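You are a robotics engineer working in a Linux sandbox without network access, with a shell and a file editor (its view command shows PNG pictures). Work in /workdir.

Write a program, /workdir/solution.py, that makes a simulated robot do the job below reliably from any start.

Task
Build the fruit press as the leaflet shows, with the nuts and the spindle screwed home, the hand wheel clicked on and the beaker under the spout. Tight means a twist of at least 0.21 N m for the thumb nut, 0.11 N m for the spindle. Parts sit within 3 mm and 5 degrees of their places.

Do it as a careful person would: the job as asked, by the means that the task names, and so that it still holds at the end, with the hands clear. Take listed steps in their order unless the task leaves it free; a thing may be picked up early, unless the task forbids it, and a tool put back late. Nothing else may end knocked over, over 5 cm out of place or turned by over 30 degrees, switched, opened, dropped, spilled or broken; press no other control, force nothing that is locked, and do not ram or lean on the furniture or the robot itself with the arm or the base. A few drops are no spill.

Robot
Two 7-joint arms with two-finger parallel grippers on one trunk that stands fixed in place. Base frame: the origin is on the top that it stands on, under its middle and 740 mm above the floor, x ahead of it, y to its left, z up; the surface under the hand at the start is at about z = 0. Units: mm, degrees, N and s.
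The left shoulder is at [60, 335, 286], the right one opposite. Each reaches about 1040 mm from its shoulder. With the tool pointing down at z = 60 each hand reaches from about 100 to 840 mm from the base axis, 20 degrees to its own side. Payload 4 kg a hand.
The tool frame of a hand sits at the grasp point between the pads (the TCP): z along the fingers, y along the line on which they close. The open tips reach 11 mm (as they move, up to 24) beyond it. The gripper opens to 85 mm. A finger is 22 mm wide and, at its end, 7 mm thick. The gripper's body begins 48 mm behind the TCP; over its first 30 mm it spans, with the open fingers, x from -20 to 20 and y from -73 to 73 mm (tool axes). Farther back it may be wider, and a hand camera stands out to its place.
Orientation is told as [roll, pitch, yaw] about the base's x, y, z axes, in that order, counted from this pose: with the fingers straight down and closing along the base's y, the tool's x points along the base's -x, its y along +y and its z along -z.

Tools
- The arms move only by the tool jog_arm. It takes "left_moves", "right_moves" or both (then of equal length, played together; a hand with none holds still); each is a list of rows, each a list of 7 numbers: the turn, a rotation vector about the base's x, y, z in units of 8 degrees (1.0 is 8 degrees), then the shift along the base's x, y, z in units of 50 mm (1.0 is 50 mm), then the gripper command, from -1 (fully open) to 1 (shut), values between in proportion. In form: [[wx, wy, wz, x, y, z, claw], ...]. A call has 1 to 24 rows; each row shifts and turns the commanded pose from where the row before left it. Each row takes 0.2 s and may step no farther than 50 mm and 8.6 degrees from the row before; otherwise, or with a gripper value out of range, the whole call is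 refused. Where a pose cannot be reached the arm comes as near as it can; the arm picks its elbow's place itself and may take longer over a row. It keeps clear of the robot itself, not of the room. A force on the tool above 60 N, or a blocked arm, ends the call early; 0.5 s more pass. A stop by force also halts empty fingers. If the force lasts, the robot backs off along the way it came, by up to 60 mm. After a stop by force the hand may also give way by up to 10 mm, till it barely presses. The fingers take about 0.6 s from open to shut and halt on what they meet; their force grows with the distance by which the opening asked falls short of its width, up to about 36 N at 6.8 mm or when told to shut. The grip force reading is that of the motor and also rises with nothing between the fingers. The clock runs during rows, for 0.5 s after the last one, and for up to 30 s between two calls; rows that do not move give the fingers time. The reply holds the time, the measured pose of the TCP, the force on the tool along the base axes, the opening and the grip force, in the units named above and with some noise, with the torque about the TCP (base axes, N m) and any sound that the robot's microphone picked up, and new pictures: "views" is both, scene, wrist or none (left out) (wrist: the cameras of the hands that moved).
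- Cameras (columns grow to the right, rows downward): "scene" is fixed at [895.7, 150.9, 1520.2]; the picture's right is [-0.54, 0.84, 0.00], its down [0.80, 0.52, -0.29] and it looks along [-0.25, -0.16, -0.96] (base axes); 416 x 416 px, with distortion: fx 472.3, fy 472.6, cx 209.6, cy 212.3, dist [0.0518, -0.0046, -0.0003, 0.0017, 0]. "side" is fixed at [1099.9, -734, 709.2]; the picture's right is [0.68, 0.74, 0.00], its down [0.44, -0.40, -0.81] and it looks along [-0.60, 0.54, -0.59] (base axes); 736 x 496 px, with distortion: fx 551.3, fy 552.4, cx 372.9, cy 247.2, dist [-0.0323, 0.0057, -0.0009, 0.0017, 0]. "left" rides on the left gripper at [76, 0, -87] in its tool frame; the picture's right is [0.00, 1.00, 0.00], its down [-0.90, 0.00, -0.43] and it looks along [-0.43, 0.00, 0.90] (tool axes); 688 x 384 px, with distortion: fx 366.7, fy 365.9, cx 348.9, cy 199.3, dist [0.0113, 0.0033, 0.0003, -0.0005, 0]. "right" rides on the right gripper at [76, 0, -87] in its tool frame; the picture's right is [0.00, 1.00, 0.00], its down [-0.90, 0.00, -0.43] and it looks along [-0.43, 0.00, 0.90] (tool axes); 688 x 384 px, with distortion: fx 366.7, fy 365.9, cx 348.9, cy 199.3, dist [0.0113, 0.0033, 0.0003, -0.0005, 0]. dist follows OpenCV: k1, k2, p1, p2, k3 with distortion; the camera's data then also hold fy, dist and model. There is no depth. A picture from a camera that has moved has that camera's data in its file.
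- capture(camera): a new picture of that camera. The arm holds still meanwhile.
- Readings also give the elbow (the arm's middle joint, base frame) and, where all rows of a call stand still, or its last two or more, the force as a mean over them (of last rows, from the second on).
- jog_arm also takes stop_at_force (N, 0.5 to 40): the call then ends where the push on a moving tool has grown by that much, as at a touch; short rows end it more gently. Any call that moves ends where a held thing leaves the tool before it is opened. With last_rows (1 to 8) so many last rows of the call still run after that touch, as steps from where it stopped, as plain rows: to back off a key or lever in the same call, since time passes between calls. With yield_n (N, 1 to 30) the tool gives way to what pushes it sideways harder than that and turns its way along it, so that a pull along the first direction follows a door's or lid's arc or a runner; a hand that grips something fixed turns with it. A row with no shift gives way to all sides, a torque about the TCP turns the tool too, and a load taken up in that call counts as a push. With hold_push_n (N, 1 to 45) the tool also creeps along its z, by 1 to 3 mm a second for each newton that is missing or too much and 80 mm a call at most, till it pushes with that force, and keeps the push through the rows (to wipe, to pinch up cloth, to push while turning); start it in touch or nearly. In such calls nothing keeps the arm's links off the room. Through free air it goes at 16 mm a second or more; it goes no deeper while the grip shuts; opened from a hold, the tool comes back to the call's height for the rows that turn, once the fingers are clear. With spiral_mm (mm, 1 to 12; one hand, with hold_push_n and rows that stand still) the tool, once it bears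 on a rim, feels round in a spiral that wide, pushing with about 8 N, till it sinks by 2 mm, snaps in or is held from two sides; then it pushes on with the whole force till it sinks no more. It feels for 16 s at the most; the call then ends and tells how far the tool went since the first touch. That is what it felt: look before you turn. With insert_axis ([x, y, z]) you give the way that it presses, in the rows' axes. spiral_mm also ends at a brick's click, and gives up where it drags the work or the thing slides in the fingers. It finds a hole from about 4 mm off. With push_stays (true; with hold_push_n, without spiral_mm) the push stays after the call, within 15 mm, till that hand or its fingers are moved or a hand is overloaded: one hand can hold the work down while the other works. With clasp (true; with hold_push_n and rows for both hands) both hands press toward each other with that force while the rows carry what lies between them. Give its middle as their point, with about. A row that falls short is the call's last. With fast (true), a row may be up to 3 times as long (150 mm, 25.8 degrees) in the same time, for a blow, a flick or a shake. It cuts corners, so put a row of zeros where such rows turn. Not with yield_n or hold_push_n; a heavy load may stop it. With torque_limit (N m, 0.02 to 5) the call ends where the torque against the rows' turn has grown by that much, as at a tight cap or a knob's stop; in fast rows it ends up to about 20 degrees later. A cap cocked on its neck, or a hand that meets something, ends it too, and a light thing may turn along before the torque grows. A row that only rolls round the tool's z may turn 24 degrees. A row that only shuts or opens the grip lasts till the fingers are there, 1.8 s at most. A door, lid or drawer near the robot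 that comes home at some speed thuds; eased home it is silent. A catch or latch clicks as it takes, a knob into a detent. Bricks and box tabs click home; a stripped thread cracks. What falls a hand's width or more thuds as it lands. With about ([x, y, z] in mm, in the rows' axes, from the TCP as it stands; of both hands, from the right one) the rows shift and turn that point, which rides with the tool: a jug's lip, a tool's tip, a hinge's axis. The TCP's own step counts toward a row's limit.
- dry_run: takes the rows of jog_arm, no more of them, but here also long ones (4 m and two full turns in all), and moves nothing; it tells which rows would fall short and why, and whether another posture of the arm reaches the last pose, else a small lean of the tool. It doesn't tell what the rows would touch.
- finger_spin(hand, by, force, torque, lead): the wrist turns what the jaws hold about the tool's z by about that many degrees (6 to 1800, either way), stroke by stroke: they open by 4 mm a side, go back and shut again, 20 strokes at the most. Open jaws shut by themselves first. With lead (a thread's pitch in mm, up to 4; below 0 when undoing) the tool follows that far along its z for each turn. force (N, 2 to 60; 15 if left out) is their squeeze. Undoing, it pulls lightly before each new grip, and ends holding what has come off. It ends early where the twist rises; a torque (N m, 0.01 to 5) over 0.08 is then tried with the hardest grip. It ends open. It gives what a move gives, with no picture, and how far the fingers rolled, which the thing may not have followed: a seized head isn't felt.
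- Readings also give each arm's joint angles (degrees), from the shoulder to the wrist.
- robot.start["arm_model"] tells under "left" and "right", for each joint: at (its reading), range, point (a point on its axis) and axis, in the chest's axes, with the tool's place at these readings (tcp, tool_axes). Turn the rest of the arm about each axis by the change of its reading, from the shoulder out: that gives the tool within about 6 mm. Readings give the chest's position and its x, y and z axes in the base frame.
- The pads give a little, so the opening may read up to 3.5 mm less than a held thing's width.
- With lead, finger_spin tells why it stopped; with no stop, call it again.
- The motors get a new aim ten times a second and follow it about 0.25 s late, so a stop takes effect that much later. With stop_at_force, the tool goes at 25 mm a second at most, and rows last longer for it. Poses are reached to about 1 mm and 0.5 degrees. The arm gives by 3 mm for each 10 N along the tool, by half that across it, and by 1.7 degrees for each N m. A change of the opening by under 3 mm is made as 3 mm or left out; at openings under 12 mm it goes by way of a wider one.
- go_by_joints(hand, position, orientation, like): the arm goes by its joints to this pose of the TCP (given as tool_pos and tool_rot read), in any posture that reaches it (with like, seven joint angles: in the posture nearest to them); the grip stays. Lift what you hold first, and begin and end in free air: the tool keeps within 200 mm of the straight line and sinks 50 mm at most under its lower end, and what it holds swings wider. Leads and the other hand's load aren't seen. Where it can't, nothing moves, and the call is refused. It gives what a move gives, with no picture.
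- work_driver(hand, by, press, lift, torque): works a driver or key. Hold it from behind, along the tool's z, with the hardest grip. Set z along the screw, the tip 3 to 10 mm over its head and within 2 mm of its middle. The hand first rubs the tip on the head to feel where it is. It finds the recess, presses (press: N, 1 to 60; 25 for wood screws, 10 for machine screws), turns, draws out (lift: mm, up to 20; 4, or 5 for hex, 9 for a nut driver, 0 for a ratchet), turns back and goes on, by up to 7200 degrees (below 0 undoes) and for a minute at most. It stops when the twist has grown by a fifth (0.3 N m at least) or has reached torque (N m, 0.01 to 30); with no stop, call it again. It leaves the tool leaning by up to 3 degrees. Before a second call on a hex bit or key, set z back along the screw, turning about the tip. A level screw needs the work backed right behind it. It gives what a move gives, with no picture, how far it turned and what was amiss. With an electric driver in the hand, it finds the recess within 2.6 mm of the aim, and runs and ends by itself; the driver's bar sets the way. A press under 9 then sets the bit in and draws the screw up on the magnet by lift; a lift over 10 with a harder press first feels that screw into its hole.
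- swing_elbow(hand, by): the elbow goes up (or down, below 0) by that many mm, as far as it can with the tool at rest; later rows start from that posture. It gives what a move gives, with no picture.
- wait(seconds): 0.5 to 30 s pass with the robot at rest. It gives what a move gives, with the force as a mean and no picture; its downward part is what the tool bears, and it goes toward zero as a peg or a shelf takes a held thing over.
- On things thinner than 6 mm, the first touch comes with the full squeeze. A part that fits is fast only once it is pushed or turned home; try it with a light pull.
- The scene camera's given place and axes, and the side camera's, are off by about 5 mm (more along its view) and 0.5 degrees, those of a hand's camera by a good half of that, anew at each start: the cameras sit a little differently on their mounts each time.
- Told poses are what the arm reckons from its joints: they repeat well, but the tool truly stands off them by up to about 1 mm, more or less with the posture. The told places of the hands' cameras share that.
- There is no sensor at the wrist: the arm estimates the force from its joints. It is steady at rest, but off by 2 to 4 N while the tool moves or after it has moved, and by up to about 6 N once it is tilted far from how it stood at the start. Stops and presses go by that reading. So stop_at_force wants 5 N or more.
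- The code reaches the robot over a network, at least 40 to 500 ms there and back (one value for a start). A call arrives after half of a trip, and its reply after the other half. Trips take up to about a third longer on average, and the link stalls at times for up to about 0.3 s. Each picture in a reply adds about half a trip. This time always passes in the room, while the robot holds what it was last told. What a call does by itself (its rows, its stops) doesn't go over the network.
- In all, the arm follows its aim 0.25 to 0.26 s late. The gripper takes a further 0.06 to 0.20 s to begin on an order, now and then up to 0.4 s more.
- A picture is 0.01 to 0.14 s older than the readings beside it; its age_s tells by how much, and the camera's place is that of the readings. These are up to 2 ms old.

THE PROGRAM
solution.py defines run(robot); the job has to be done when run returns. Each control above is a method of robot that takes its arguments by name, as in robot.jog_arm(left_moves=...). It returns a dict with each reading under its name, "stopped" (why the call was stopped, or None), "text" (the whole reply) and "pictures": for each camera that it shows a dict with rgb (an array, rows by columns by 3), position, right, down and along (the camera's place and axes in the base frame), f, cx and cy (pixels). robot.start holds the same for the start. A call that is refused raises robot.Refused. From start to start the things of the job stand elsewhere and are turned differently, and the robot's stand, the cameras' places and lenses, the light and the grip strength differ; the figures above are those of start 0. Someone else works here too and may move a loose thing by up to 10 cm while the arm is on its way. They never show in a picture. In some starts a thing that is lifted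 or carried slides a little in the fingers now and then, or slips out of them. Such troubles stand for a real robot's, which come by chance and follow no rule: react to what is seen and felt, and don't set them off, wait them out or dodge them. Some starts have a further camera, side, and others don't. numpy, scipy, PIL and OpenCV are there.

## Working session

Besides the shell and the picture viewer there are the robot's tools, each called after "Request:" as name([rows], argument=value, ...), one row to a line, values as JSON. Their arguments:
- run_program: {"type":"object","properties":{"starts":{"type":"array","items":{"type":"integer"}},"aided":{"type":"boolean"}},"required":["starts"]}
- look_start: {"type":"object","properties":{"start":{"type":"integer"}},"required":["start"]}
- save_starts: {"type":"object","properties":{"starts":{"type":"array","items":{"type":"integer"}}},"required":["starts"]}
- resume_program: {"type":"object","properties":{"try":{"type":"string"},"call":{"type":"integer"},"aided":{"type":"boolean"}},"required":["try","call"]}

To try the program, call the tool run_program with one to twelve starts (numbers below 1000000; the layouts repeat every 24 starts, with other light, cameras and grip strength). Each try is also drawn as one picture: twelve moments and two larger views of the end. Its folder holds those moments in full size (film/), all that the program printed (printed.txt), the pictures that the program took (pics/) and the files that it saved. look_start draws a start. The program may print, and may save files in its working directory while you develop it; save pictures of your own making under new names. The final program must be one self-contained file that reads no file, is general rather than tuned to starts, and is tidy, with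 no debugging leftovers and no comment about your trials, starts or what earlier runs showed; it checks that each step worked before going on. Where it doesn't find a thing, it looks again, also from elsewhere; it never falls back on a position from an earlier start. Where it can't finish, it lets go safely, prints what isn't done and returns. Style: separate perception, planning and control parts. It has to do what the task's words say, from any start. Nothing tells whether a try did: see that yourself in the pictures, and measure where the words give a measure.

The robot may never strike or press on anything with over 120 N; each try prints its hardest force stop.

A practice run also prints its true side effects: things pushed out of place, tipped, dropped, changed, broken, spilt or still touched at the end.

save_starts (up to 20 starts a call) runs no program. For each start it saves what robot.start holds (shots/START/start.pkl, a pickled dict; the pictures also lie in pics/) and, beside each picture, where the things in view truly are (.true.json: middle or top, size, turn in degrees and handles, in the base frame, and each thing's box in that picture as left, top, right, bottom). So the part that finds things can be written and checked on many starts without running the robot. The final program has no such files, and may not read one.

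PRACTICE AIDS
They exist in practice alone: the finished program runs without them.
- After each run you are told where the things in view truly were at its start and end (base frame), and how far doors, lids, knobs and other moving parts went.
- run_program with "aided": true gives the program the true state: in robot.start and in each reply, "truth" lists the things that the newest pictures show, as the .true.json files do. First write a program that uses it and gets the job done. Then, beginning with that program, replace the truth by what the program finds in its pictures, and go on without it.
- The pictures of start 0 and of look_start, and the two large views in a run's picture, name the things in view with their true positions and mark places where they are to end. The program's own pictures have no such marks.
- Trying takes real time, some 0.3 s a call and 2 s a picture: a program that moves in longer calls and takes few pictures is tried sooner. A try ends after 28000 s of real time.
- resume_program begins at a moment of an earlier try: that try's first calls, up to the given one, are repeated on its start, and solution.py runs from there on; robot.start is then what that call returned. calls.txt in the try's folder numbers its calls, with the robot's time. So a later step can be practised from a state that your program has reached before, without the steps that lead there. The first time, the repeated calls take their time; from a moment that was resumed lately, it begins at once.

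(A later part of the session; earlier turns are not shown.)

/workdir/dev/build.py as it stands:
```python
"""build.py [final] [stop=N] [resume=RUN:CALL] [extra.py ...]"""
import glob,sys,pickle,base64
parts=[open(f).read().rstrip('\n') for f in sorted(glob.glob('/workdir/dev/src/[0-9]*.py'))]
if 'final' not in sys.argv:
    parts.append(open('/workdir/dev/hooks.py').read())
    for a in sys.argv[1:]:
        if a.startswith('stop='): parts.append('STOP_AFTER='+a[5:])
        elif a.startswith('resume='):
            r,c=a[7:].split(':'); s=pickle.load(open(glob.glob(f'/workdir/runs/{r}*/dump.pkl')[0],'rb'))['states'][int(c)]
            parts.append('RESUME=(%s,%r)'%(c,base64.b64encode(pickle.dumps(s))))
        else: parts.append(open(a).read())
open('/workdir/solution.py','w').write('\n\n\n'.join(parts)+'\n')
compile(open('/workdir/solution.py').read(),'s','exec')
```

```bash
cd /workdir/dev; ls -la . src; wc -l src/*.py hooks.py lib.py build.py fake.py
```

```text
.:
total 100
drwxr-xr-x 3 agent agent 4096 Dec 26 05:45 .
drwxr-xr-x 8 agent agent 4096 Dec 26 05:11 ..
-rw-r--r-- 1 agent agent 3295 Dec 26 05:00 base.py
-rw-r--r-- 1 agent agent  773 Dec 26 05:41 build.py
-rw-r--r-- 1 agent agent 1148 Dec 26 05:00 ex1.py
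-rw-r--r-- 1 agent agent 1921 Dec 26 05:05 ex2.py
-rw-r--r-- 1 agent agent 1368 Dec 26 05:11 ex3.py
-rw-r--r-- 1 agent agent 1790 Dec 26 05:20 ex4.py
-rw-r--r-- 1 agent agent 2843 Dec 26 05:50 fake.py
-rw-r--r-- 1 agent agent 4574 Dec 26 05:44 hooks.py
-rw-r--r-- 1 agent agent  743 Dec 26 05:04 kin0.py
-rw-r--r-- 1 agent agent 6183 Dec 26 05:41 lib.py
-rw-r--r-- 1 agent agent 3939 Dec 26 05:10 meas.py
-rw-r--r-- 1 agent agent  571 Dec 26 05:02 mont.py
drwxr-xr-x 2 agent agent 4096 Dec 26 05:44 src
-rw-r--r-- 1 agent agent  254 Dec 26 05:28 t1.py
-rw-r--r-- 1 agent agent 1328 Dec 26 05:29 t2.py
-rw-r--r-- 1 agent agent  471 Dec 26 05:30 t3.py
-rw-r--r-- 1 agent agent 1875 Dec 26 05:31 t4.py
-rw-r--r-- 1 agent agent 1281 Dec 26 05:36 t5.py
-rw-r--r-- 1 agent agent  558 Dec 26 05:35 t6.py
-rw-r--r-- 1 agent agent  251 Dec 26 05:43 t7.py
-rw-r--r-- 1 agent agent  663 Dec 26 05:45 t8.py

src:
total 80
drwxr-xr-x 2 agent agent  4096 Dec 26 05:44 .
drwxr-xr-x 3 agent agent  4096 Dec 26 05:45 ..
-rw-r--r-- 1 agent agent  8499 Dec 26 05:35 10_geometry.py
-rw-r--r-- 1 agent agent  8012 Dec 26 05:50 20_kit.py
-rw-r--r-- 1 agent agent 18417 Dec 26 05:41 30_perception.py
-rw-r--r-- 1 agent agent  8201 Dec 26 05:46 40_planning.py
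-rw-r--r-- 1 agent agent  5069 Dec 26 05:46 50_control.py
-rw-r--r-- 1 agent agent 11340 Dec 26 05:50 60_job.py
  239 src/10_geometry.py
  166 src/20_kit.py
  350 src/30_perception.py
  176 src/40_planning.py
  120 src/50_control.py
  244 src/60_job.py
   78 hooks.py
  101 lib.py
   13 build.py
   42 fake.py
 1529 total
```

```bash
cd /workdir/dev; cat src/00*.py 2>/dev/null; cat src/10_geometry.py src/20_kit.py
```

```text
"""Builds the fruit press that the leaflet shows.

The file has six parts: geometry, the kit, perception, planning, control and the job.
Lengths are in mm, angles in degrees and forces in N. A pose is a 4 x 4 matrix.
"""
from dataclasses import dataclass
from functools import cached_property, lru_cache
from itertools import product

import cv2
import numpy as np
from scipy.optimize import least_squares
from scipy.spatial import ConvexHull, cKDTree
from scipy.spatial.transform import Rotation


# ======================================================================================
# Geometry
# ======================================================================================

inverse = np.linalg.inv
norm = np.linalg.norm


def shift(x=0.0, y=0.0, z=0.0):
    pose = np.eye(4)
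    pose[:3, 3] = x, y, z
    return pose


def turn(x=0.0, y=0.0, z=0.0):
    """The pose that turns by a rotation vector."""
    pose = np.eye(4)
    pose[:3, :3] = Rotation.from_rotvec([x, y, z], degrees=True).as_matrix()
    return pose


def nudge(amounts):
    """The pose made of three shifts and a rotation vector."""
    return shift(*amounts[:3]) @ turn(*amounts[3:])


def moved(pose, points):
    return np.asarray(points) @ pose[:3, :3].T + pose[:3, 3]


def step_between(start, end):
    """The shift and the rotation vector, in the outer axes, that lead from one pose to another."""
    rotation = Rotation.from_matrix(end[:3, :3] @ start[:3, :3].T)
    return end[:3, 3] - start[:3, 3], rotation.as_rotvec(degrees=True)


def blend(start, end, share):
    offset, rotation = step_between(start, end)
    pose = turn(*rotation * share) @ start
    pose[:3, 3] = start[:3, 3] + offset * share
    return pose


def bearing(vector):
    return np.degrees(np.arctan2(vector[1], vector[0]))


def heading(pose):
    return bearing(pose[:3, 0])


def angle_between(a, b):
    return np.degrees(np.arctan2(norm(np.cross(a, b)), np.dot(a, b)))


def wrapped(angle, period=360.0):
    return (angle + period / 2) % period - period / 2


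def unit(vectors):
    return vectors / np.maximum(norm(vectors, axis=-1, keepdims=True), 1e-9)


def ramp(values, zero, one):
    return np.clip((values - zero) / (one - zero), 0.0, 1.0)


def disc(radius, x=0.0, y=0.0, sides=24):
    angles = (np.arange(sides) + 0.5) * 2 * np.pi / sides
    corner = radius * 3 / (2 + np.cos(np.pi / sides))
    return np.c_[x + corner * np.cos(angles), y + corner * np.sin(angles)]


def oblong(x0, x1, y0, y1):
    return np.array([[x0, y0], [x1, y0], [x1, y1], [x0, y1]], float)


def spun(outline, angle):
    return outline @ turn(z=angle)[:2, :2].T


def along_lines(starts, ends, step):
    """Evenly spaced points on straight lines, with the direction and the length each stands for."""
    lengths = norm(ends - starts, axis=1)
    counts = np.maximum(np.round(lengths / step), 1).astype(int)
    line = np.repeat(np.arange(len(starts)), counts)
    share = np.concatenate([(np.arange(n) + 0.5) / n for n in counts])
    spans = (ends - starts)[line]
    return starts[line] + spans * share[:, None], unit(spans), (lengths / counts)[line]


class Solid:
    """A convex body lofted through (outline, height) levels, less the holes cut into it."""

    def __init__(self, material, *levels, holes=()):
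        self.material = material
        self.holes = holes
        self.rings = np.array([np.c_[outline, np.full(len(outline), z)] for outline, z in levels])
        corners = self.rings.reshape(-1, 3)
        planes = np.unique(ConvexHull(corners).equations.round(5), axis=0)
        self.normals, self.offsets = planes[:, :3], planes[:, 3]
        self.middle = (corners.min(0) + corners.max(0)) / 2
        self.radius = norm(corners - self.middle, axis=1).max()

    def shifted(self, offset):
        levels = [(ring[:, :2], ring[0, 2]) for ring in self.rings + offset]
        return Solid(self.material, *levels, holes=[hole.shifted(offset) for hole in self.holes])

    def distance(self, points):
        """About how far points lie outside the body; negative inside."""
        distance = (points @ self.normals.T + self.offsets).max(1)
        for hole in self.holes:
            sides = np.abs(hole.normals[:, 2]) < 0.99
            heights = hole.rings[:, 0, 2]
            within = (points[:, 2] > heights.min() - 1e-3) & (points[:, 2] < heights.max() + 1e-3)
            room = -(points @ hole.normals[sides].T + hole.offsets[sides]).max(1)
            distance = np.where(within, np.maximum(distance, room), distance)
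        return distance

    def _span(self, origin, directions):
        rates = directions @ self.normals.T
        rates[np.abs(rates) < 1e-9] = 1e-9
        depths = -(self.normals @ origin + self.offsets) / rates
        entries, exits = np.where(rates < 0, depths, -np.inf), np.where(rates > 0, depths, np.inf)
        return (entries.max(1), exits.min(1),
                self.normals[entries.argmax(1)], self.normals[exits.argmin(1)])

    def cast(self, origin, directions):
        """How far along each ray the body begins (infinite for a miss), and its normal there."""
        depth, end, normal, _ = self._span(origin, directions)
        for hole in self.holes:
            enter, leave, _, wall = hole._span(origin, directions)
            through = (enter < depth + 1e-2) & (leave > depth)
            depth = np.where(through, leave, depth)
            normal = np.where(through[:, None], -wall, normal)
        return np.where((depth < end - 1e-2) & (depth > 0), depth, np.inf), normal

    def lines(self):
        """Starts and ends of the edges of the body and of its holes."""
        starts = [self.rings.reshape(-1, 3), self.rings[:-1].reshape(-1, 3)]
        ends = [np.roll(self.rings, -1, axis=1).reshape(-1, 3), self.rings[1:].reshape(-1, 3)]
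        for hole in self.holes:
            first, last = hole.lines()
            starts.append(first)
            ends.append(last)
        return np.vstack(starts), np.vstack(ends)

    def skin(self, step):
        """Points all over the surface."""
        rings = [along_lines(ring, np.roll(ring, -1, axis=0), step)[0] for ring in self.rings]
        for lower, upper in zip(self.rings, self.rings[1:]):
            count = int(np.ceil((upper[0, 2] - lower[0, 2]) / step))
            for share in np.arange(1, count) / count:
                ring = lower + (upper - lower) * share
                rings.append(along_lines(ring, np.roll(ring, -1, axis=0), step)[0])
        for ring in self.rings[[0, -1]]:
            xs, ys = (np.arange(low + step / 2, high, step)
                      for low, high in zip(ring.min(0)[:2], ring.max(0)[:2]))
            rings.append(np.array([[x, y, ring[0, 2]] for x in xs for y in ys]).reshape(-1, 3))
        points = np.vstack(rings + [hole.skin(step) for hole in self.holes])
        return points[np.abs(self.distance(points)) < 0.01]


def prism(material, outline, bottom, top, holes=()):
    return Solid(material, (outline, bottom), (outline, top), holes=holes)


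def bore(outline, bottom, top):
    return prism(None, outline, bottom, top)


class Shape:
    """The solids that make up one rigid thing."""

    def __init__(self, *solids):
        self.solids = solids

    def distance(self, points):
        return np.min([solid.distance(points) for solid in self.solids], axis=0)

    @cached_property
    def edges(self):
        starts, ends = (np.vstack(part) for part in zip(*(s.lines() for s in self.solids)))
        return along_lines(starts, ends, 2.5)

    @cached_property
    def skin(self):
        points = np.vstack([solid.skin(4.0) for solid in self.solids])
        return points[self.distance(points) > -0.01]

    @cached_property
    def corners(self):
        points = np.vstack([solid.rings.reshape(-1, 3) for solid in self.solids])
        return points[ConvexHull(points).vertices]

    @cached_property
    def middle(self):
        return (self.corners.min(0) + self.corners.max(0)) / 2

    @cached_property
    def radius(self):
        return norm(self.corners - self.middle, axis=1).max()


@dataclass(eq=False)
class Thing:
    name: str
    shape: Shape
    pose: np.ndarray

    @property
    def middle(self):
        return moved(self.pose, self.shape.middle)

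    @property
    def skin(self):
        return moved(self.pose, self.shape.skin)

    def distance(self, points):
        return self.shape.distance(moved(inverse(self.pose), points))

    def at(self, pose):
        return Thing(self.name, self.shape, pose)
# ======================================================================================
# The kit: the shapes of the parts and of the hand, and where the leaflet puts each part.
# A part's frame lies in the middle of its underside, z up. The base's x points to the spout.
# ======================================================================================

PLATE_TOP, SLOT_RADIUS, TENON = 90.0, 51.0, 12.0
ROD_OFFSET, ROD_TOP, STUD_TOP, BEAM_TOP = 102.0, 215.0, 245.0, 235.0
TONGUE_TOP = 10.0


def base_shape():
    slots = [bore(spun(oblong(45.3, 56.7, -12.7, 12.7), 45 * k), 88.5, 89.5) for k in range(8)]
    solids = [
        prism("enamel", oblong(-69.9, 69.9, -119.7, 119.7), 3, 8.5),
        prism("enamel", oblong(69.9, 137.8, -35.7, 35.7), 3, 8.5),
        prism("enamel", disc(78.1, sides=48), 68, 88, [bore(disc(74, sides=48), 76, 88)]),
        prism("enamel", oblong(76, 101, -11, 11), 66, 82, [bore(oblong(70, 101, -7, 7), 74, 82)]),
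        prism("enamel", disc(64.2, sides=48), 74, 88.5),
        prism("steel", disc(64.2, sides=48), 88.5, 89.5, slots),
    ]
    for y in (-ROD_OFFSET, ROD_OFFSET):
        post = oblong(-17, 17, y - 13.4, y + 13.4)
        solids += [
            Solid("enamel", (oblong(-55.5, 55.5, y - 13.4, y + 13.4), 8.5), (post, 52)),
            prism("enamel", post, 52, 87),
            prism("enamel", oblong(-14, 14, 0.8 * y - 8, 0.8 * y + 8), 60, 78),
            prism("steel", disc(7.95, 0, y), 87, ROD_TOP - 0.5),
            prism("steel", disc(3.9, 0, y, 16), ROD_TOP - 0.5, STUD_TOP - 1),
        ]
    return Shape(*solids)


def stave_shape():
    """A stave's round face looks along its x."""
    def section(radius, bottom, top):
        ys = np.linspace(-16, 16, 9)
        arc = np.c_[np.sqrt(radius ** 2 - ys ** 2) - SLOT_RADIUS, ys]
        return prism("wood", np.vstack([arc, [[-8, 16], [-8, -16]]]), bottom, top)
    return Shape(prism("wood", oblong(-5, 5, -12, 12), 0, TENON),
                 section(59, TENON, 32), section(56, 32, 78), section(53, 78, 102))


def hoop_shape(material, radius):
    ring = prism(material, disc(radius, sides=48), 0, 16, [bore(disc(radius - 4.5, sides=48), 0, 16)])
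    lug = oblong(radius - 1, radius + 21, -6, 6)
    return Shape(ring, prism(material, lug, 0, 16), prism(material, spun(lug, 180), 0, 16))


def wheel_shape():
    lobes = [prism("black", spun(disc(9, 20, 0, 16), 60 * k), 15, 30) for k in range(6)]
    return Shape(prism("black", disc(13), 0, 15), prism("black", disc(25.5), 15, 30), *lobes)


BASE = base_shape()
STAVE = stave_shape()
BLACK_HOOP = hoop_shape("black", 61)
BRASS_HOOP = hoop_shape("brass", 58)
PLUNGER = Shape(prism("wood", disc(41, sides=36), 0, 12), prism("wood", disc(13), 12, 97),
                prism("steel", disc(13), 97, 102))
BEAM = Shape(prism("red", oblong(-16, 16, -117, 117), 0, 20,
                   [bore(disc(8.5), 0, 20)] + [bore(disc(4.75, 0, y, 16), 0, 20) for y in (-102, 102)]))
NUT = Shape(prism("brass", disc(8.5), 0, 12), prism("brass", disc(14.7), 12, 24))
SPINDLE = Shape(prism("steel", disc(8), 0, 43), prism("steel", disc(13.7), 43, 69),
                prism("steel", disc(5, sides=16), 69, 84))
WHEEL = wheel_shape()
BEAKER = Shape(Solid("brass", (disc(21), 0), (disc(23.25), 48),
                     holes=[Solid(None, (disc(19.5), 3), (disc(21.75), 48))]))
RACK = Shape(prism("pale", oblong(-45, 45, -105, 105), 0, 18,
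                   [bore(oblong(x - 5.75, x + 5.75, -105, 105), 6, 18) for x in (-28, 28)]))
BLOCK = Shape(prism("pale", oblong(-30, 30, -30, 30), 0, 47, [bore(disc(8.5), 4, 47)]))

RACK_SEATS = [shift(x, y, 6) for x in (-28, 28) for y in (-78, -26, 26, 78)]
BLOCK_SEAT = shift(z=4)
FULL_RACK = Shape(*RACK.solids, *(s.shifted(seat[:3, 3]) for seat in RACK_SEATS for s in STAVE.solids))
FULL_BLOCK = Shape(*BLOCK.solids, *(s.shifted(BLOCK_SEAT[:3, 3]) for s in SPINDLE.solids))


def tip_reach(opening):
    """How far the finger tips reach beyond the tool's frame."""
    return 24.5 - 13.5 * (opening / 85) ** 2


@lru_cache(maxsize=None)
def hand_shape(opening):
    """The gripper with its camera and wrist, in the tool's frame."""
    half, tip = opening / 2, tip_reach(opening)
    solids = [
        prism("hand", oblong(-20, 20, -42, 42), -100, -48),
        prism("hand", disc(38, sides=12), -150, -100),
        prism("hand", oblong(-55, -20, -17, 17), -120, -80),
        prism("hand", oblong(-45, 88, -50, 50), -215, -150),
        prism("hand", disc(48, sides=12), -350, -215),
        prism("camera", oblong(30, 96, -45, 45), -150, -79),
    ]
    for side in (-1, 1):
        def across(x, inner, outer):
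            return oblong(-x, x, *sorted([side * inner, side * outer]))
        knuckle = max(62.0, half + 31)
        solids += [
            Solid("hand", (across(11, half, half + 13), tip - 38), (across(11, half, half + 7), tip)),
            Solid("hand", (across(20, 12, knuckle), -66), (across(20, half + 2, half + 33), tip - 46),
                  (across(14, half + 6, half + 15), tip - 32)),
            Solid("hand", (across(20, 12, 42), -82), (across(20, 12, knuckle), -66)),
        ]
    return Shape(*solids)


FINGERS_DOWN = np.diag([1.0, -1.0, -1.0, 1.0])
CAMERA_IN_TOOL = shift(76, 0, -86) @ turn(y=-25.5) @ turn(z=90)


@dataclass(frozen=True, eq=False)
class Grasp:
    tool: np.ndarray        # the tool's pose in the part's frame
    point: tuple            # where the pads press, in the part's frame
    width: float
    spare: float            # how much wider the fingers stand before and after
    cost: float


def grasps(point, bearings, width, bite, spare, leans=(0,), cost=0.0):
    """Grasps from above with the tips reaching `bite` past a point, leaning about the closing line."""
    return [Grasp(shift(*point) @ turn(z=angle) @ turn(y=lean) @ FINGERS_DOWN @ shift(z=bite - tip_reach(width)),
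                  point, width, spare, cost + abs(lean) / 15)
            for angle, lean in product(bearings, leans)]


def both_ways(*leans):
    return (0, *leans, *(-lean for lean in leans))


@dataclass(frozen=True, eq=False)
class Kind:
    shape: Shape
    period: float           # the turn after which it looks the same; 0 if it is round
    grasps: list
    look: float             # how far above the grasp the hand looks at it
    lift: float             # how far it is lifted straight up from where it waits
    entry: float            # how far above its seat it first meets the press
    hover: float            # and how far above its seat it is checked before it goes down


KINDS = {
    "stave": Kind(STAVE, 360, grasps((-3, 0, 92), (90, -90), 10, 10, 10, both_ways(6, 12, 18))
                  + grasps((-3.5, 0, 91), (0, 180), 32, 9, 7, both_ways(10, 20, 30, 38), 1), 65, 32, TENON, 112),
    "black hoop": Kind(BLACK_HOOP, 180, grasps((-76, 0, 10), (0,), 12, 6, 14, (-6, -12)), 130, 30, 70, 100),
    "brass hoop": Kind(BRASS_HOOP, 180, grasps((-73, 0, 10), (0,), 12, 6, 14, (-6, -12)), 130, 30, 24, 55),
    "plunger": Kind(PLUNGER, 0, grasps((0, 0, 88), (0,), 26, 10, 12, both_ways(10, 20, 30)), 70, 32, 90, 115),
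    "beam": Kind(BEAM, 180, grasps((0, 0, 12), (90,), 32, 6, 14, both_ways(8, 16, 24)), 150, 30, 30, 65),
    "nut": Kind(NUT, 0, grasps((0, 0, 18), (0,), 30, 12, 12), 70, 30, 10, 45),
    "spindle": Kind(SPINDLE, 0, grasps((0, 0, 56), (0,), 28, 8, 12), 70, 55, 43, 75),
    "wheel": Kind(WHEEL, 60, grasps((0, 0, 22), (0,), 52.6, 13, 16), 70, 30, 15, 60),
    "beaker": Kind(BEAKER, 0, grasps((4, 0, 37), (0,), 45.5, 10, 12, (13, 17, 21, 25)), 70, 30, 0, 25),
}

STAVE_SEATS = [turn(z=45 * k) @ shift(SLOT_RADIUS, 0, PLATE_TOP - TENON) for k in (6, 2, 0, 4, 1, 7, 3, 5)]
SEATS = {
    "black hoop": [shift(z=110)],
    "brass hoop": [shift(z=156)],
    "plunger": [shift(z=PLATE_TOP)],
    "beam": [shift(z=ROD_TOP)],
    "nut": [shift(0, y, BEAM_TOP) for y in (-ROD_OFFSET, ROD_OFFSET)],
    "spindle": [shift(z=BEAM_TOP - 43)],
    "wheel": [shift(z=BEAM_TOP + 26) @ turn(z=30)],
    "beaker": [shift(107, 0, TONGUE_TOP)],
}
```

```bash
cd /workdir/dev; cat src/30_perception.py
```

```text
# ======================================================================================
# Perception: things are found by their colours and then placed exactly by their edges.
# ======================================================================================

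class View:
    """A picture, freed of distortion, and the pose of its camera (x right, y down, z along)."""

    def __init__(self, picture, mount=np.eye(4), hand=None):
        self.lens = np.array([[picture["f"], 0, picture["cx"]],
                              [0, picture.get("fy", picture["f"]), picture["cy"]], [0, 0, 1.0]])
        rgb = np.asarray(picture["rgb"], np.float32)
        size = rgb.shape[1], rgb.shape[0]
        distortion = np.array(picture.get("dist", np.zeros(5)), float)
        maps = cv2.initUndistortRectifyMap(self.lens, distortion, None, self.lens, size, cv2.CV_32FC1)
        self.rgb = cv2.remap(rgb, *maps, cv2.INTER_CUBIC, borderMode=cv2.BORDER_REPLICATE).clip(0, 255)
        axes = np.array([picture["right"], picture["down"], picture["along"]], float).T
        self.told = shift(*picture["position"])
        self.told[:3, :3] = Rotation.from_matrix(axes).as_matrix()
        self.pose = self.told @ mount
        self.hand = hand

    def project(self, points, pose=None):
        local = moved(inverse(self.pose if pose is None else pose), points)
        return (local / np.maximum(local[:, 2:], 1.0) @ self.lens.T)[:, :2]

    def rays(self, pixels):
        local = np.c_[pixels, np.ones(len(pixels))] @ inverse(self.lens).T
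        return unit(local) @ self.pose[:3, :3].T

    def shows(self, points, border=3):
        pixels = self.project(points)
        ahead = (points - self.pose[:3, 3]) @ self.pose[:3, 2] > 20
        limit = np.array(self.rgb.shape[1::-1]) - 1 - border
        return ahead & (pixels >= border).all(1) & (pixels <= limit).all(1)

    def cast(self, things, pixels):
        """For each pixel: the distance to the first surface, its normal and its material."""
        origin, directions = self.pose[:3, 3], self.rays(pixels)
        depth = origin[2] / np.maximum(-directions[:, 2], 1e-3)
        normal = np.tile([0.0, 0.0, 1.0], (len(pixels), 1))
        material = np.full(len(pixels), "table", object)
        for thing in list(things) + ([self.hand] if self.hand else []):
            eye, local = moved(inverse(thing.pose), origin), directions @ thing.pose[:3, :3]
            for solid in thing.shape.solids:
                toward = solid.middle - eye
                near = np.flatnonzero(toward @ toward - (local @ toward) ** 2 < solid.radius ** 2)
                if len(near) and solid.material != "camera":
                    distance, facing = solid.cast(eye, local[near])
                    first = distance < depth[near]
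                    hit = near[first]
                    depth[hit], material[hit] = distance[first], solid.material
                    normal[hit] = facing[first] @ thing.pose[:3, :3].T
        return depth, normal, material


# How red, warm, rich in colour and dark each material looks.
LOOKS = {"table": (0, 0, 0, 0), "steel": (0, 0, 0, 0), "hand": (0, 0, 0, 0), "black": (0, 0, 0, 1),
         "red": (1, 0, 0, 0), "enamel": (1, 0, 0, 0), "pale": (0, 1, 0, 0),
         "wood": (0, 1, 1, 0), "brass": (0, 1, 1, 0)}


def looks_of(materials):
    return np.array([LOOKS[material] for material in materials], float).reshape(-1, 4)


def traits(rgb):
    """How red, warm, rich in colour and dark some colours are."""
    red, green, blue = np.moveaxis(rgb + 6, -1, 0)
    rosy, sunny = (red - green) / (red + green), (green - blue) / (green + blue)
    redness = ramp(rosy - 0.45 * sunny, 0.06, 0.22)
    warmth, richness = ramp(rosy + sunny, -0.03, 0.12), ramp(sunny, 0.12, 0.45)
    return np.stack([redness, warmth * (1 - redness), richness * (1 - redness),
                     -np.log(red + green + blue)], -1)


def sample(image, pixels):
    pixels = pixels.astype(np.float32)
    return cv2.remap(image, pixels[..., 0], pixels[..., 1], cv2.INTER_LINEAR,
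                     borderMode=cv2.BORDER_REPLICATE)


class Outline:
    """The edges of some things that a view should show, and the picture's edges across them."""

    STEP = 0.5

    def __init__(self, view, things, others, reach):
        self.view = view
        self._choose(things, list(things) + list(others))
        self.offsets = np.arange(-reach, reach + 0.1, self.STEP)
        self.peaks = self.fine = np.zeros((0, len(self.offsets)))
        if len(self.points):
            self._measure(reach)

    def _choose(self, things, scene):
        view = self.view
        points = np.vstack([moved(t.pose, t.shape.edges[0]) for t in things])
        spans = np.vstack([t.shape.edges[1] @ t.pose[:3, :3].T * t.shape.edges[2][:, None] for t in things])
        inside = view.shows(points)
        points, spans = points[inside], spans[inside]
        pixels = view.project(points)
        run = view.project(points + spans) - pixels
        across = unit(run) @ [[0, 1], [-1, 0]]
        (depth_a, normal_a, side_a), (depth_b, normal_b, side_b) = (
            view.cast(scene, pixels + offset * across) for offset in (-0.03, 0.03))
        visible = np.abs(np.minimum(depth_a, depth_b) - norm(points - view.pose[:3, 3], axis=1)) < 1.5
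        sharp = (np.abs(depth_a - depth_b) > 4) | ((normal_a * normal_b).sum(1) < 0.8)
        keep = np.flatnonzero(visible & ((side_a != side_b) | sharp & (side_a != "enamel")))
        for offset in (-3, 3):
            keep = keep[view.cast(scene, pixels[keep] + offset * across[keep])[2] != "hand"]
        self.points, self.pixels, self.across = points[keep], pixels[keep], across[keep]
        self.contrast = looks_of(side_b[keep]) - looks_of(side_a[keep])
        self.weights = np.minimum(norm(run[keep], axis=1) / 3, 1.5)
        self.weights *= np.where(self.contrast.any(1), 1.0, 0.5)

    def _measure(self, reach):
        offsets = np.arange(-reach - 2, reach + 2.1, self.STEP)
        line = self.pixels[:, None] + offsets[:, None] * self.across[:, None]
        along = (self.across @ [[0, 1], [-1, 0]])[:, None]
        colours = np.mean([sample(self.view.rgb, line + side * along) for side in (-1, 0, 1)], axis=0)
        slope = norm(colours[:, 5:-1] - colours[:, 1:-5], axis=2)
        before, here, after = slope[:, :-2], slope[:, 1:-1], slope[:, 2:]
        change = traits(colours[:, 8:]) - traits(colours[:, :-8])
        size = (self.contrast ** 2).sum(1)[:, None]
        agreement = np.einsum("nsk,nk->ns", change, self.contrast) / np.maximum(size, 1)
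        agreement = np.where(size > 0, np.interp(agreement, [-0.1, 0.0, 0.3], [0.0, 0.25, 1.0]), 1.0)
        self.peaks = np.where((here >= before) & (here > after), ramp(here, 7, 35) * agreement, 0.0)
        bend = np.minimum(before - 2 * here + after, -1e-6)
        self.fine = self.offsets + self.STEP * np.clip((before - after) / (2 * bend), -0.5, 0.5)

    def rates(self, frame):
        """Pixels across each edge for each mm and degree that the things move in a frame."""
        camera = self.view.pose
        local = moved(inverse(camera), self.points)
        flat = self.across * np.diag(self.view.lens)[:2] / local[:, 2:]
        pull = np.c_[flat, -(flat * local[:, :2]).sum(1) / local[:, 2]] @ camera[:3, :3].T
        twist = np.radians(np.cross(self.points - frame[:3, 3], pull))
        return np.c_[pull @ frame[:3, :3], twist @ frame[:3, :3]]

    def score(self, shifts, blur):
        """How well the picture backs the edges under each column of shifts."""
        backing = self.peaks.copy()
        for lag in range(1, int(2.5 * blur / self.STEP) + 1):
            faded = self.peaks * np.exp(-0.5 * (lag * self.STEP / blur) ** 2)
            backing[:, lag:] = np.maximum(backing[:, lag:], faded[:, :-lag])
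            backing[:, :-lag] = np.maximum(backing[:, :-lag], faded[:, lag:])
        backing[:, [0, -1]] = 0
        columns = np.clip((shifts - self.offsets[0]) / self.STEP + 0.5, 0, len(self.offsets) - 1)
        return self.weights @ np.take_along_axis(backing, columns.astype(int), axis=1)

    def matches(self, shifts, blur):
        """Where the picture's edge lies across each edge, and how far that is to be trusted."""
        backing = self.peaks * np.exp(-0.5 * ((self.fine - shifts[:, None]) / blur) ** 2)
        best = np.arange(len(backing)), backing.argmax(1)
        return self.fine[best], backing[best] * self.weights


@dataclass
class Fit:
    motion: np.ndarray      # takes the expected poses to the found ones
    support: float          # the share of the expected edges that the pictures show
    extent: float           # how much edge was to be seen
    outlines: list


def fit(views, things, others, frame, spread):
    """Moves things together, about a frame and within a spread of its six freedoms, onto their edges."""
    spread = np.array(spread, float)
    chance = np.random.default_rng(0)
    found = np.zeros(6)
    for scale in (1.0, 0.35, 0.0, 0.0):
        motion = frame @ nudge(found) @ inverse(frame)
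        placed = [thing.at(motion @ thing.pose) for thing in things]
        sway = scale * (spread[:3].max() + np.radians(spread[3:].max()) * things[0].shape.radius)
        outlines = []
        for view in views:
            pixels_per_mm = view.lens[0, 0] / norm(placed[0].middle - view.pose[:3, 3])
            outlines.append(Outline(view, placed, others, int(min(4 + 2.5 * sway * pixels_per_mm, 40))))
        extent = sum(outline.weights.sum() for outline in outlines)
        if extent < 3:
            return Fit(np.eye(4), 0.0, extent, [])
        rates = [outline.rates(motion @ frame) * spread for outline in outlines]
        prior = found / np.maximum(spread, 1e-9)
        step = np.zeros(6)
        for width, blur in [(1.0, 1.6), (0.4, 1.1), (0.15, 0.8)] if scale else []:
            trials = step + chance.normal(size=(1500, 6)) * width * scale * 1.2
            trials[0] = step
            merit = sum(o.score(r @ trials.T, blur) for o, r in zip(outlines, rates)) / extent
            step = trials[np.argmax(merit - 0.005 * ((prior + trials) ** 2).sum(1))]
        for blur in (1.2, 1.0, 0.8, 0.8):
            normal, pull, backing = np.eye(6), -prior, 0.0
            for outline, rate in zip(outlines, rates):
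                offsets, trust = outline.matches(rate @ step, blur)
                normal = normal + rate.T @ (rate * trust[:, None])
                pull = pull + rate.T @ (offsets * trust)
                backing += trust.sum()
            step = np.linalg.solve(normal, pull)
        found = found + step * spread
    return Fit(frame @ nudge(found) @ inverse(frame), backing / extent, extent, outlines)


def colour_of(material):
    """The trait that tells a material from the table, or None."""
    return next((trait for trait in (0, 1, 3) if LOOKS[material][trait]), None)


class Evidence:
    """What a view shows outside the known things: traits of colour, and edges by their direction."""

    DIRECTIONS = 8

    def __init__(self, view, known):
        self.view = view
        height, width = view.rgb.shape[:2]
        grid = np.stack(np.meshgrid(np.arange(2, width, 4), np.arange(2, height, 4)), -1)
        free = (view.cast(known, grid.reshape(-1, 2))[2] == "table").reshape(grid.shape[:2])
        free = cv2.resize(cv2.erode(free.astype(np.uint8), np.ones((2, 2))), (width, height))
        smooth = cv2.GaussianBlur(view.rgb, (0, 0), 0.8)
        seen = traits(smooth)
        dark = seen[..., 3] - np.percentile(seen[..., 3], 30)
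        seen[..., 3] = ramp(dark, 0.15, 0.9) * (1 - seen[..., [0, 2]].max(2))
        self.layers = [seen[..., trait] * free for trait in range(4)]
        right, down = (cv2.Sobel(smooth, -1, *order) / 8 for order in ((1, 0), (0, 1)))
        for angle in np.arange(self.DIRECTIONS) * np.pi / self.DIRECTIONS:
            x, y = unit(view.pose[:2, :2].T @ [np.cos(angle), np.sin(angle)]).astype(np.float32)
            slope = norm(x * right + y * down, axis=2) - norm(y * right - x * down, axis=2)
            self.layers.append(cv2.dilate(ramp(slope, 4, 20), np.ones((2, 2))) * free)

    def plan(self, layer, height, origin, cell, size):
        """A layer as a map of the level plane at some height."""
        plane = np.array([[cell, 0, origin[0]], [0, cell, origin[1]], [0, 0, height], [0, 0, 1]])
        camera = self.view.lens @ inverse(self.view.pose)[:3]
        return cv2.warpPerspective(self.layers[layer].astype(np.float32), camera @ plane, size,
                                   flags=cv2.INTER_LINEAR | cv2.WARP_INVERSE_MAP)


def colour_probes(thing, chance):
    """The trait of a thing's main colour, points on it that have it, and points beside it."""
    trait = colour_of(thing.shape.solids[0].material)
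    skin = thing.skin
    plain = [solid for solid in thing.shape.solids if colour_of(solid.material) != trait]
    if plain and trait is not None:
        cover = skin[Shape(*plain).distance(thing.shape.skin) < 0.01]
        gap, nearest = cKDTree(cover[:, :2]).query(skin[:, :2])
        skin = skin[(gap > 3) | (cover[nearest, 2] < skin[:, 2] - 5)]
    angles = chance.uniform(0, 2 * np.pi, len(skin))
    beside = skin + 9 * np.c_[np.cos(angles), np.sin(angles), np.zeros(len(skin))]
    beside = beside[cKDTree(skin[:, :2]).query(beside[:, :2])[0] > 5]
    return trait, chance.choice(skin, 80), chance.choice(beside, 40)


def edge_probes(thing, chance):
    """Points on the edges that a thing shows from above, and the bearings across them."""
    above = View({"rgb": np.zeros((400, 400, 3)), "position": [*thing.middle[:2], 3000], "f": 3000,
                  "cx": 200, "cy": 200, "right": [1, 0, 0], "down": [0, -1, 0], "along": [0, 0, -1]})
    outline = Outline(above, [thing], [], 1)
    chosen = chance.choice(len(outline.points), 100, p=outline.weights / outline.weights.sum())
    return outline.points[chosen], -bearing(outline.across[chosen].T)


def sweep(evidence, thing, area, period, count):
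    """The likeliest poses of a thing that is shifted and turned within an area (x0, x1, y0, y1)."""
    cell = 2.5
    chance = np.random.default_rng(0)
    trait, inside, beside = colour_probes(thing, chance)
    edges, bearings = edge_probes(thing, chance)
    points = np.vstack([inside, beside, edges]) - [*thing.middle[:2], 0]
    share = 0.0 if trait is None else 0.4
    weights = np.r_[np.full(len(inside), share / len(inside)), np.full(len(beside), -0.8 * share / len(beside)),
                    np.full(len(edges), (1 - share) / len(edges))].astype(np.float32)
    heights = np.round(points[:, 2] / 3) * 3
    radius = norm(points[:, :2], axis=1).max()
    pad = int(radius / cell) + 2
    columns, rows = int((area[1] - area[0]) / cell), int((area[3] - area[2]) / cell)

    @lru_cache(maxsize=None)
    def plan(layer, height):
        origin = area[0] - pad * cell, area[2] - pad * cell
        return evidence.plan(layer, height, origin, cell, (columns + 2 * pad, rows + 2 * pad))

    best, best_angle = np.zeros((rows, columns), np.float32), np.zeros((rows, columns))
    for angle in np.arange(0, period, np.degrees(6 / radius)) if period else [0]:
        total = np.zeros_like(best)
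        corners = np.round(spun(points[:, :2], angle) / cell).astype(int) + pad
        directions = np.round((bearings + angle) / 180 * evidence.DIRECTIONS) % evidence.DIRECTIONS
        layers = np.r_[np.full(len(inside) + len(beside), trait or 0), 4 + directions].astype(int)
        for (column, row), layer, height, weight in zip(corners, layers, heights, weights):
            total += weight * plan(layer, height)[row:row + rows, column:column + columns]
        best_angle[total > best] = angle
        best = np.maximum(best, total)
    places = []
    while len(places) < count and best.max() > 0.15:
        row, column = np.unravel_index(best.argmax(), best.shape)
        motion = (shift(area[0] + column * cell, area[2] + row * cell) @ turn(z=best_angle[row, column])
                  @ shift(*-thing.middle[:2]))
        places.append((float(best[row, column]), motion @ thing.pose))
        cv2.circle(best, (int(column), int(row)), int(max(15, radius / 4) / cell), 0, -1)
    return places


def centre_frame(thing):
    return shift(*thing.middle) @ turn(z=heading(thing.pose))


def search(views, thing, known, area, period):
    """The best match of a thing that stands somewhere in an area: its merit and its pose."""
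    best = 0.0, None
    for view in views:
        for score, pose in sweep(Evidence(view, known), thing, area, period, 3):
            if score < best[0] - 0.3:
                break
            for guess in [pose] + ([pose @ turn(z=180)] if thing.name == "rack" else []):
                placed = thing.at(guess)
                found = fit([view], [placed], known, centre_frame(placed), (4, 4, 2, 0, 0, 4 if period else 0))
                merit = (score + found.support) / 2
                if merit > best[0]:
                    best = merit, found.motion @ guess
    return best


def calibrate(views, thing, others):
    """How a hand's camera really sits on its mount, and the pose of the thing that the views show."""
    mount, pose = np.eye(4), thing.pose
    for spread in ((6, 6, 4, 0.4, 0.4, 2), (1, 1, 1, 0.3, 0.3, 0.5)):
        placed = thing.at(pose)
        frame = centre_frame(placed)
        sightings = []
        for view in views:
            view.pose = view.told @ mount
            found = fit([view], [placed], others, frame, spread)
            if found.support > 0.4:
                sightings.append((view.told, inverse(view.pose) @ found.motion @ frame))
        if len(sightings) < 3:
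            return None

        def placing(values):
            return frame @ nudge([values[6], values[7], 0, 0, 0, values[8]])

        def misfit(values):
            errors = [values[:6] / [3, 3, 3, 0.3, 0.3, 0.3], values[6:] / 20]
            for told, seen in sightings:
                offset, rotation = step_between(placing(values), told @ nudge(values[:6]) @ seen)
                errors += [offset / [0.35, 0.35, 0.7], rotation / [0.25, 0.25, 0.15]]
            return np.concatenate(errors)

        values = least_squares(misfit, np.zeros(9), loss="soft_l1", f_scale=2.0).x
        mount, pose = nudge(values[:6]), placing(values) @ inverse(frame) @ pose
    for view in views:
        view.pose = view.told @ mount
    return mount, pose
```

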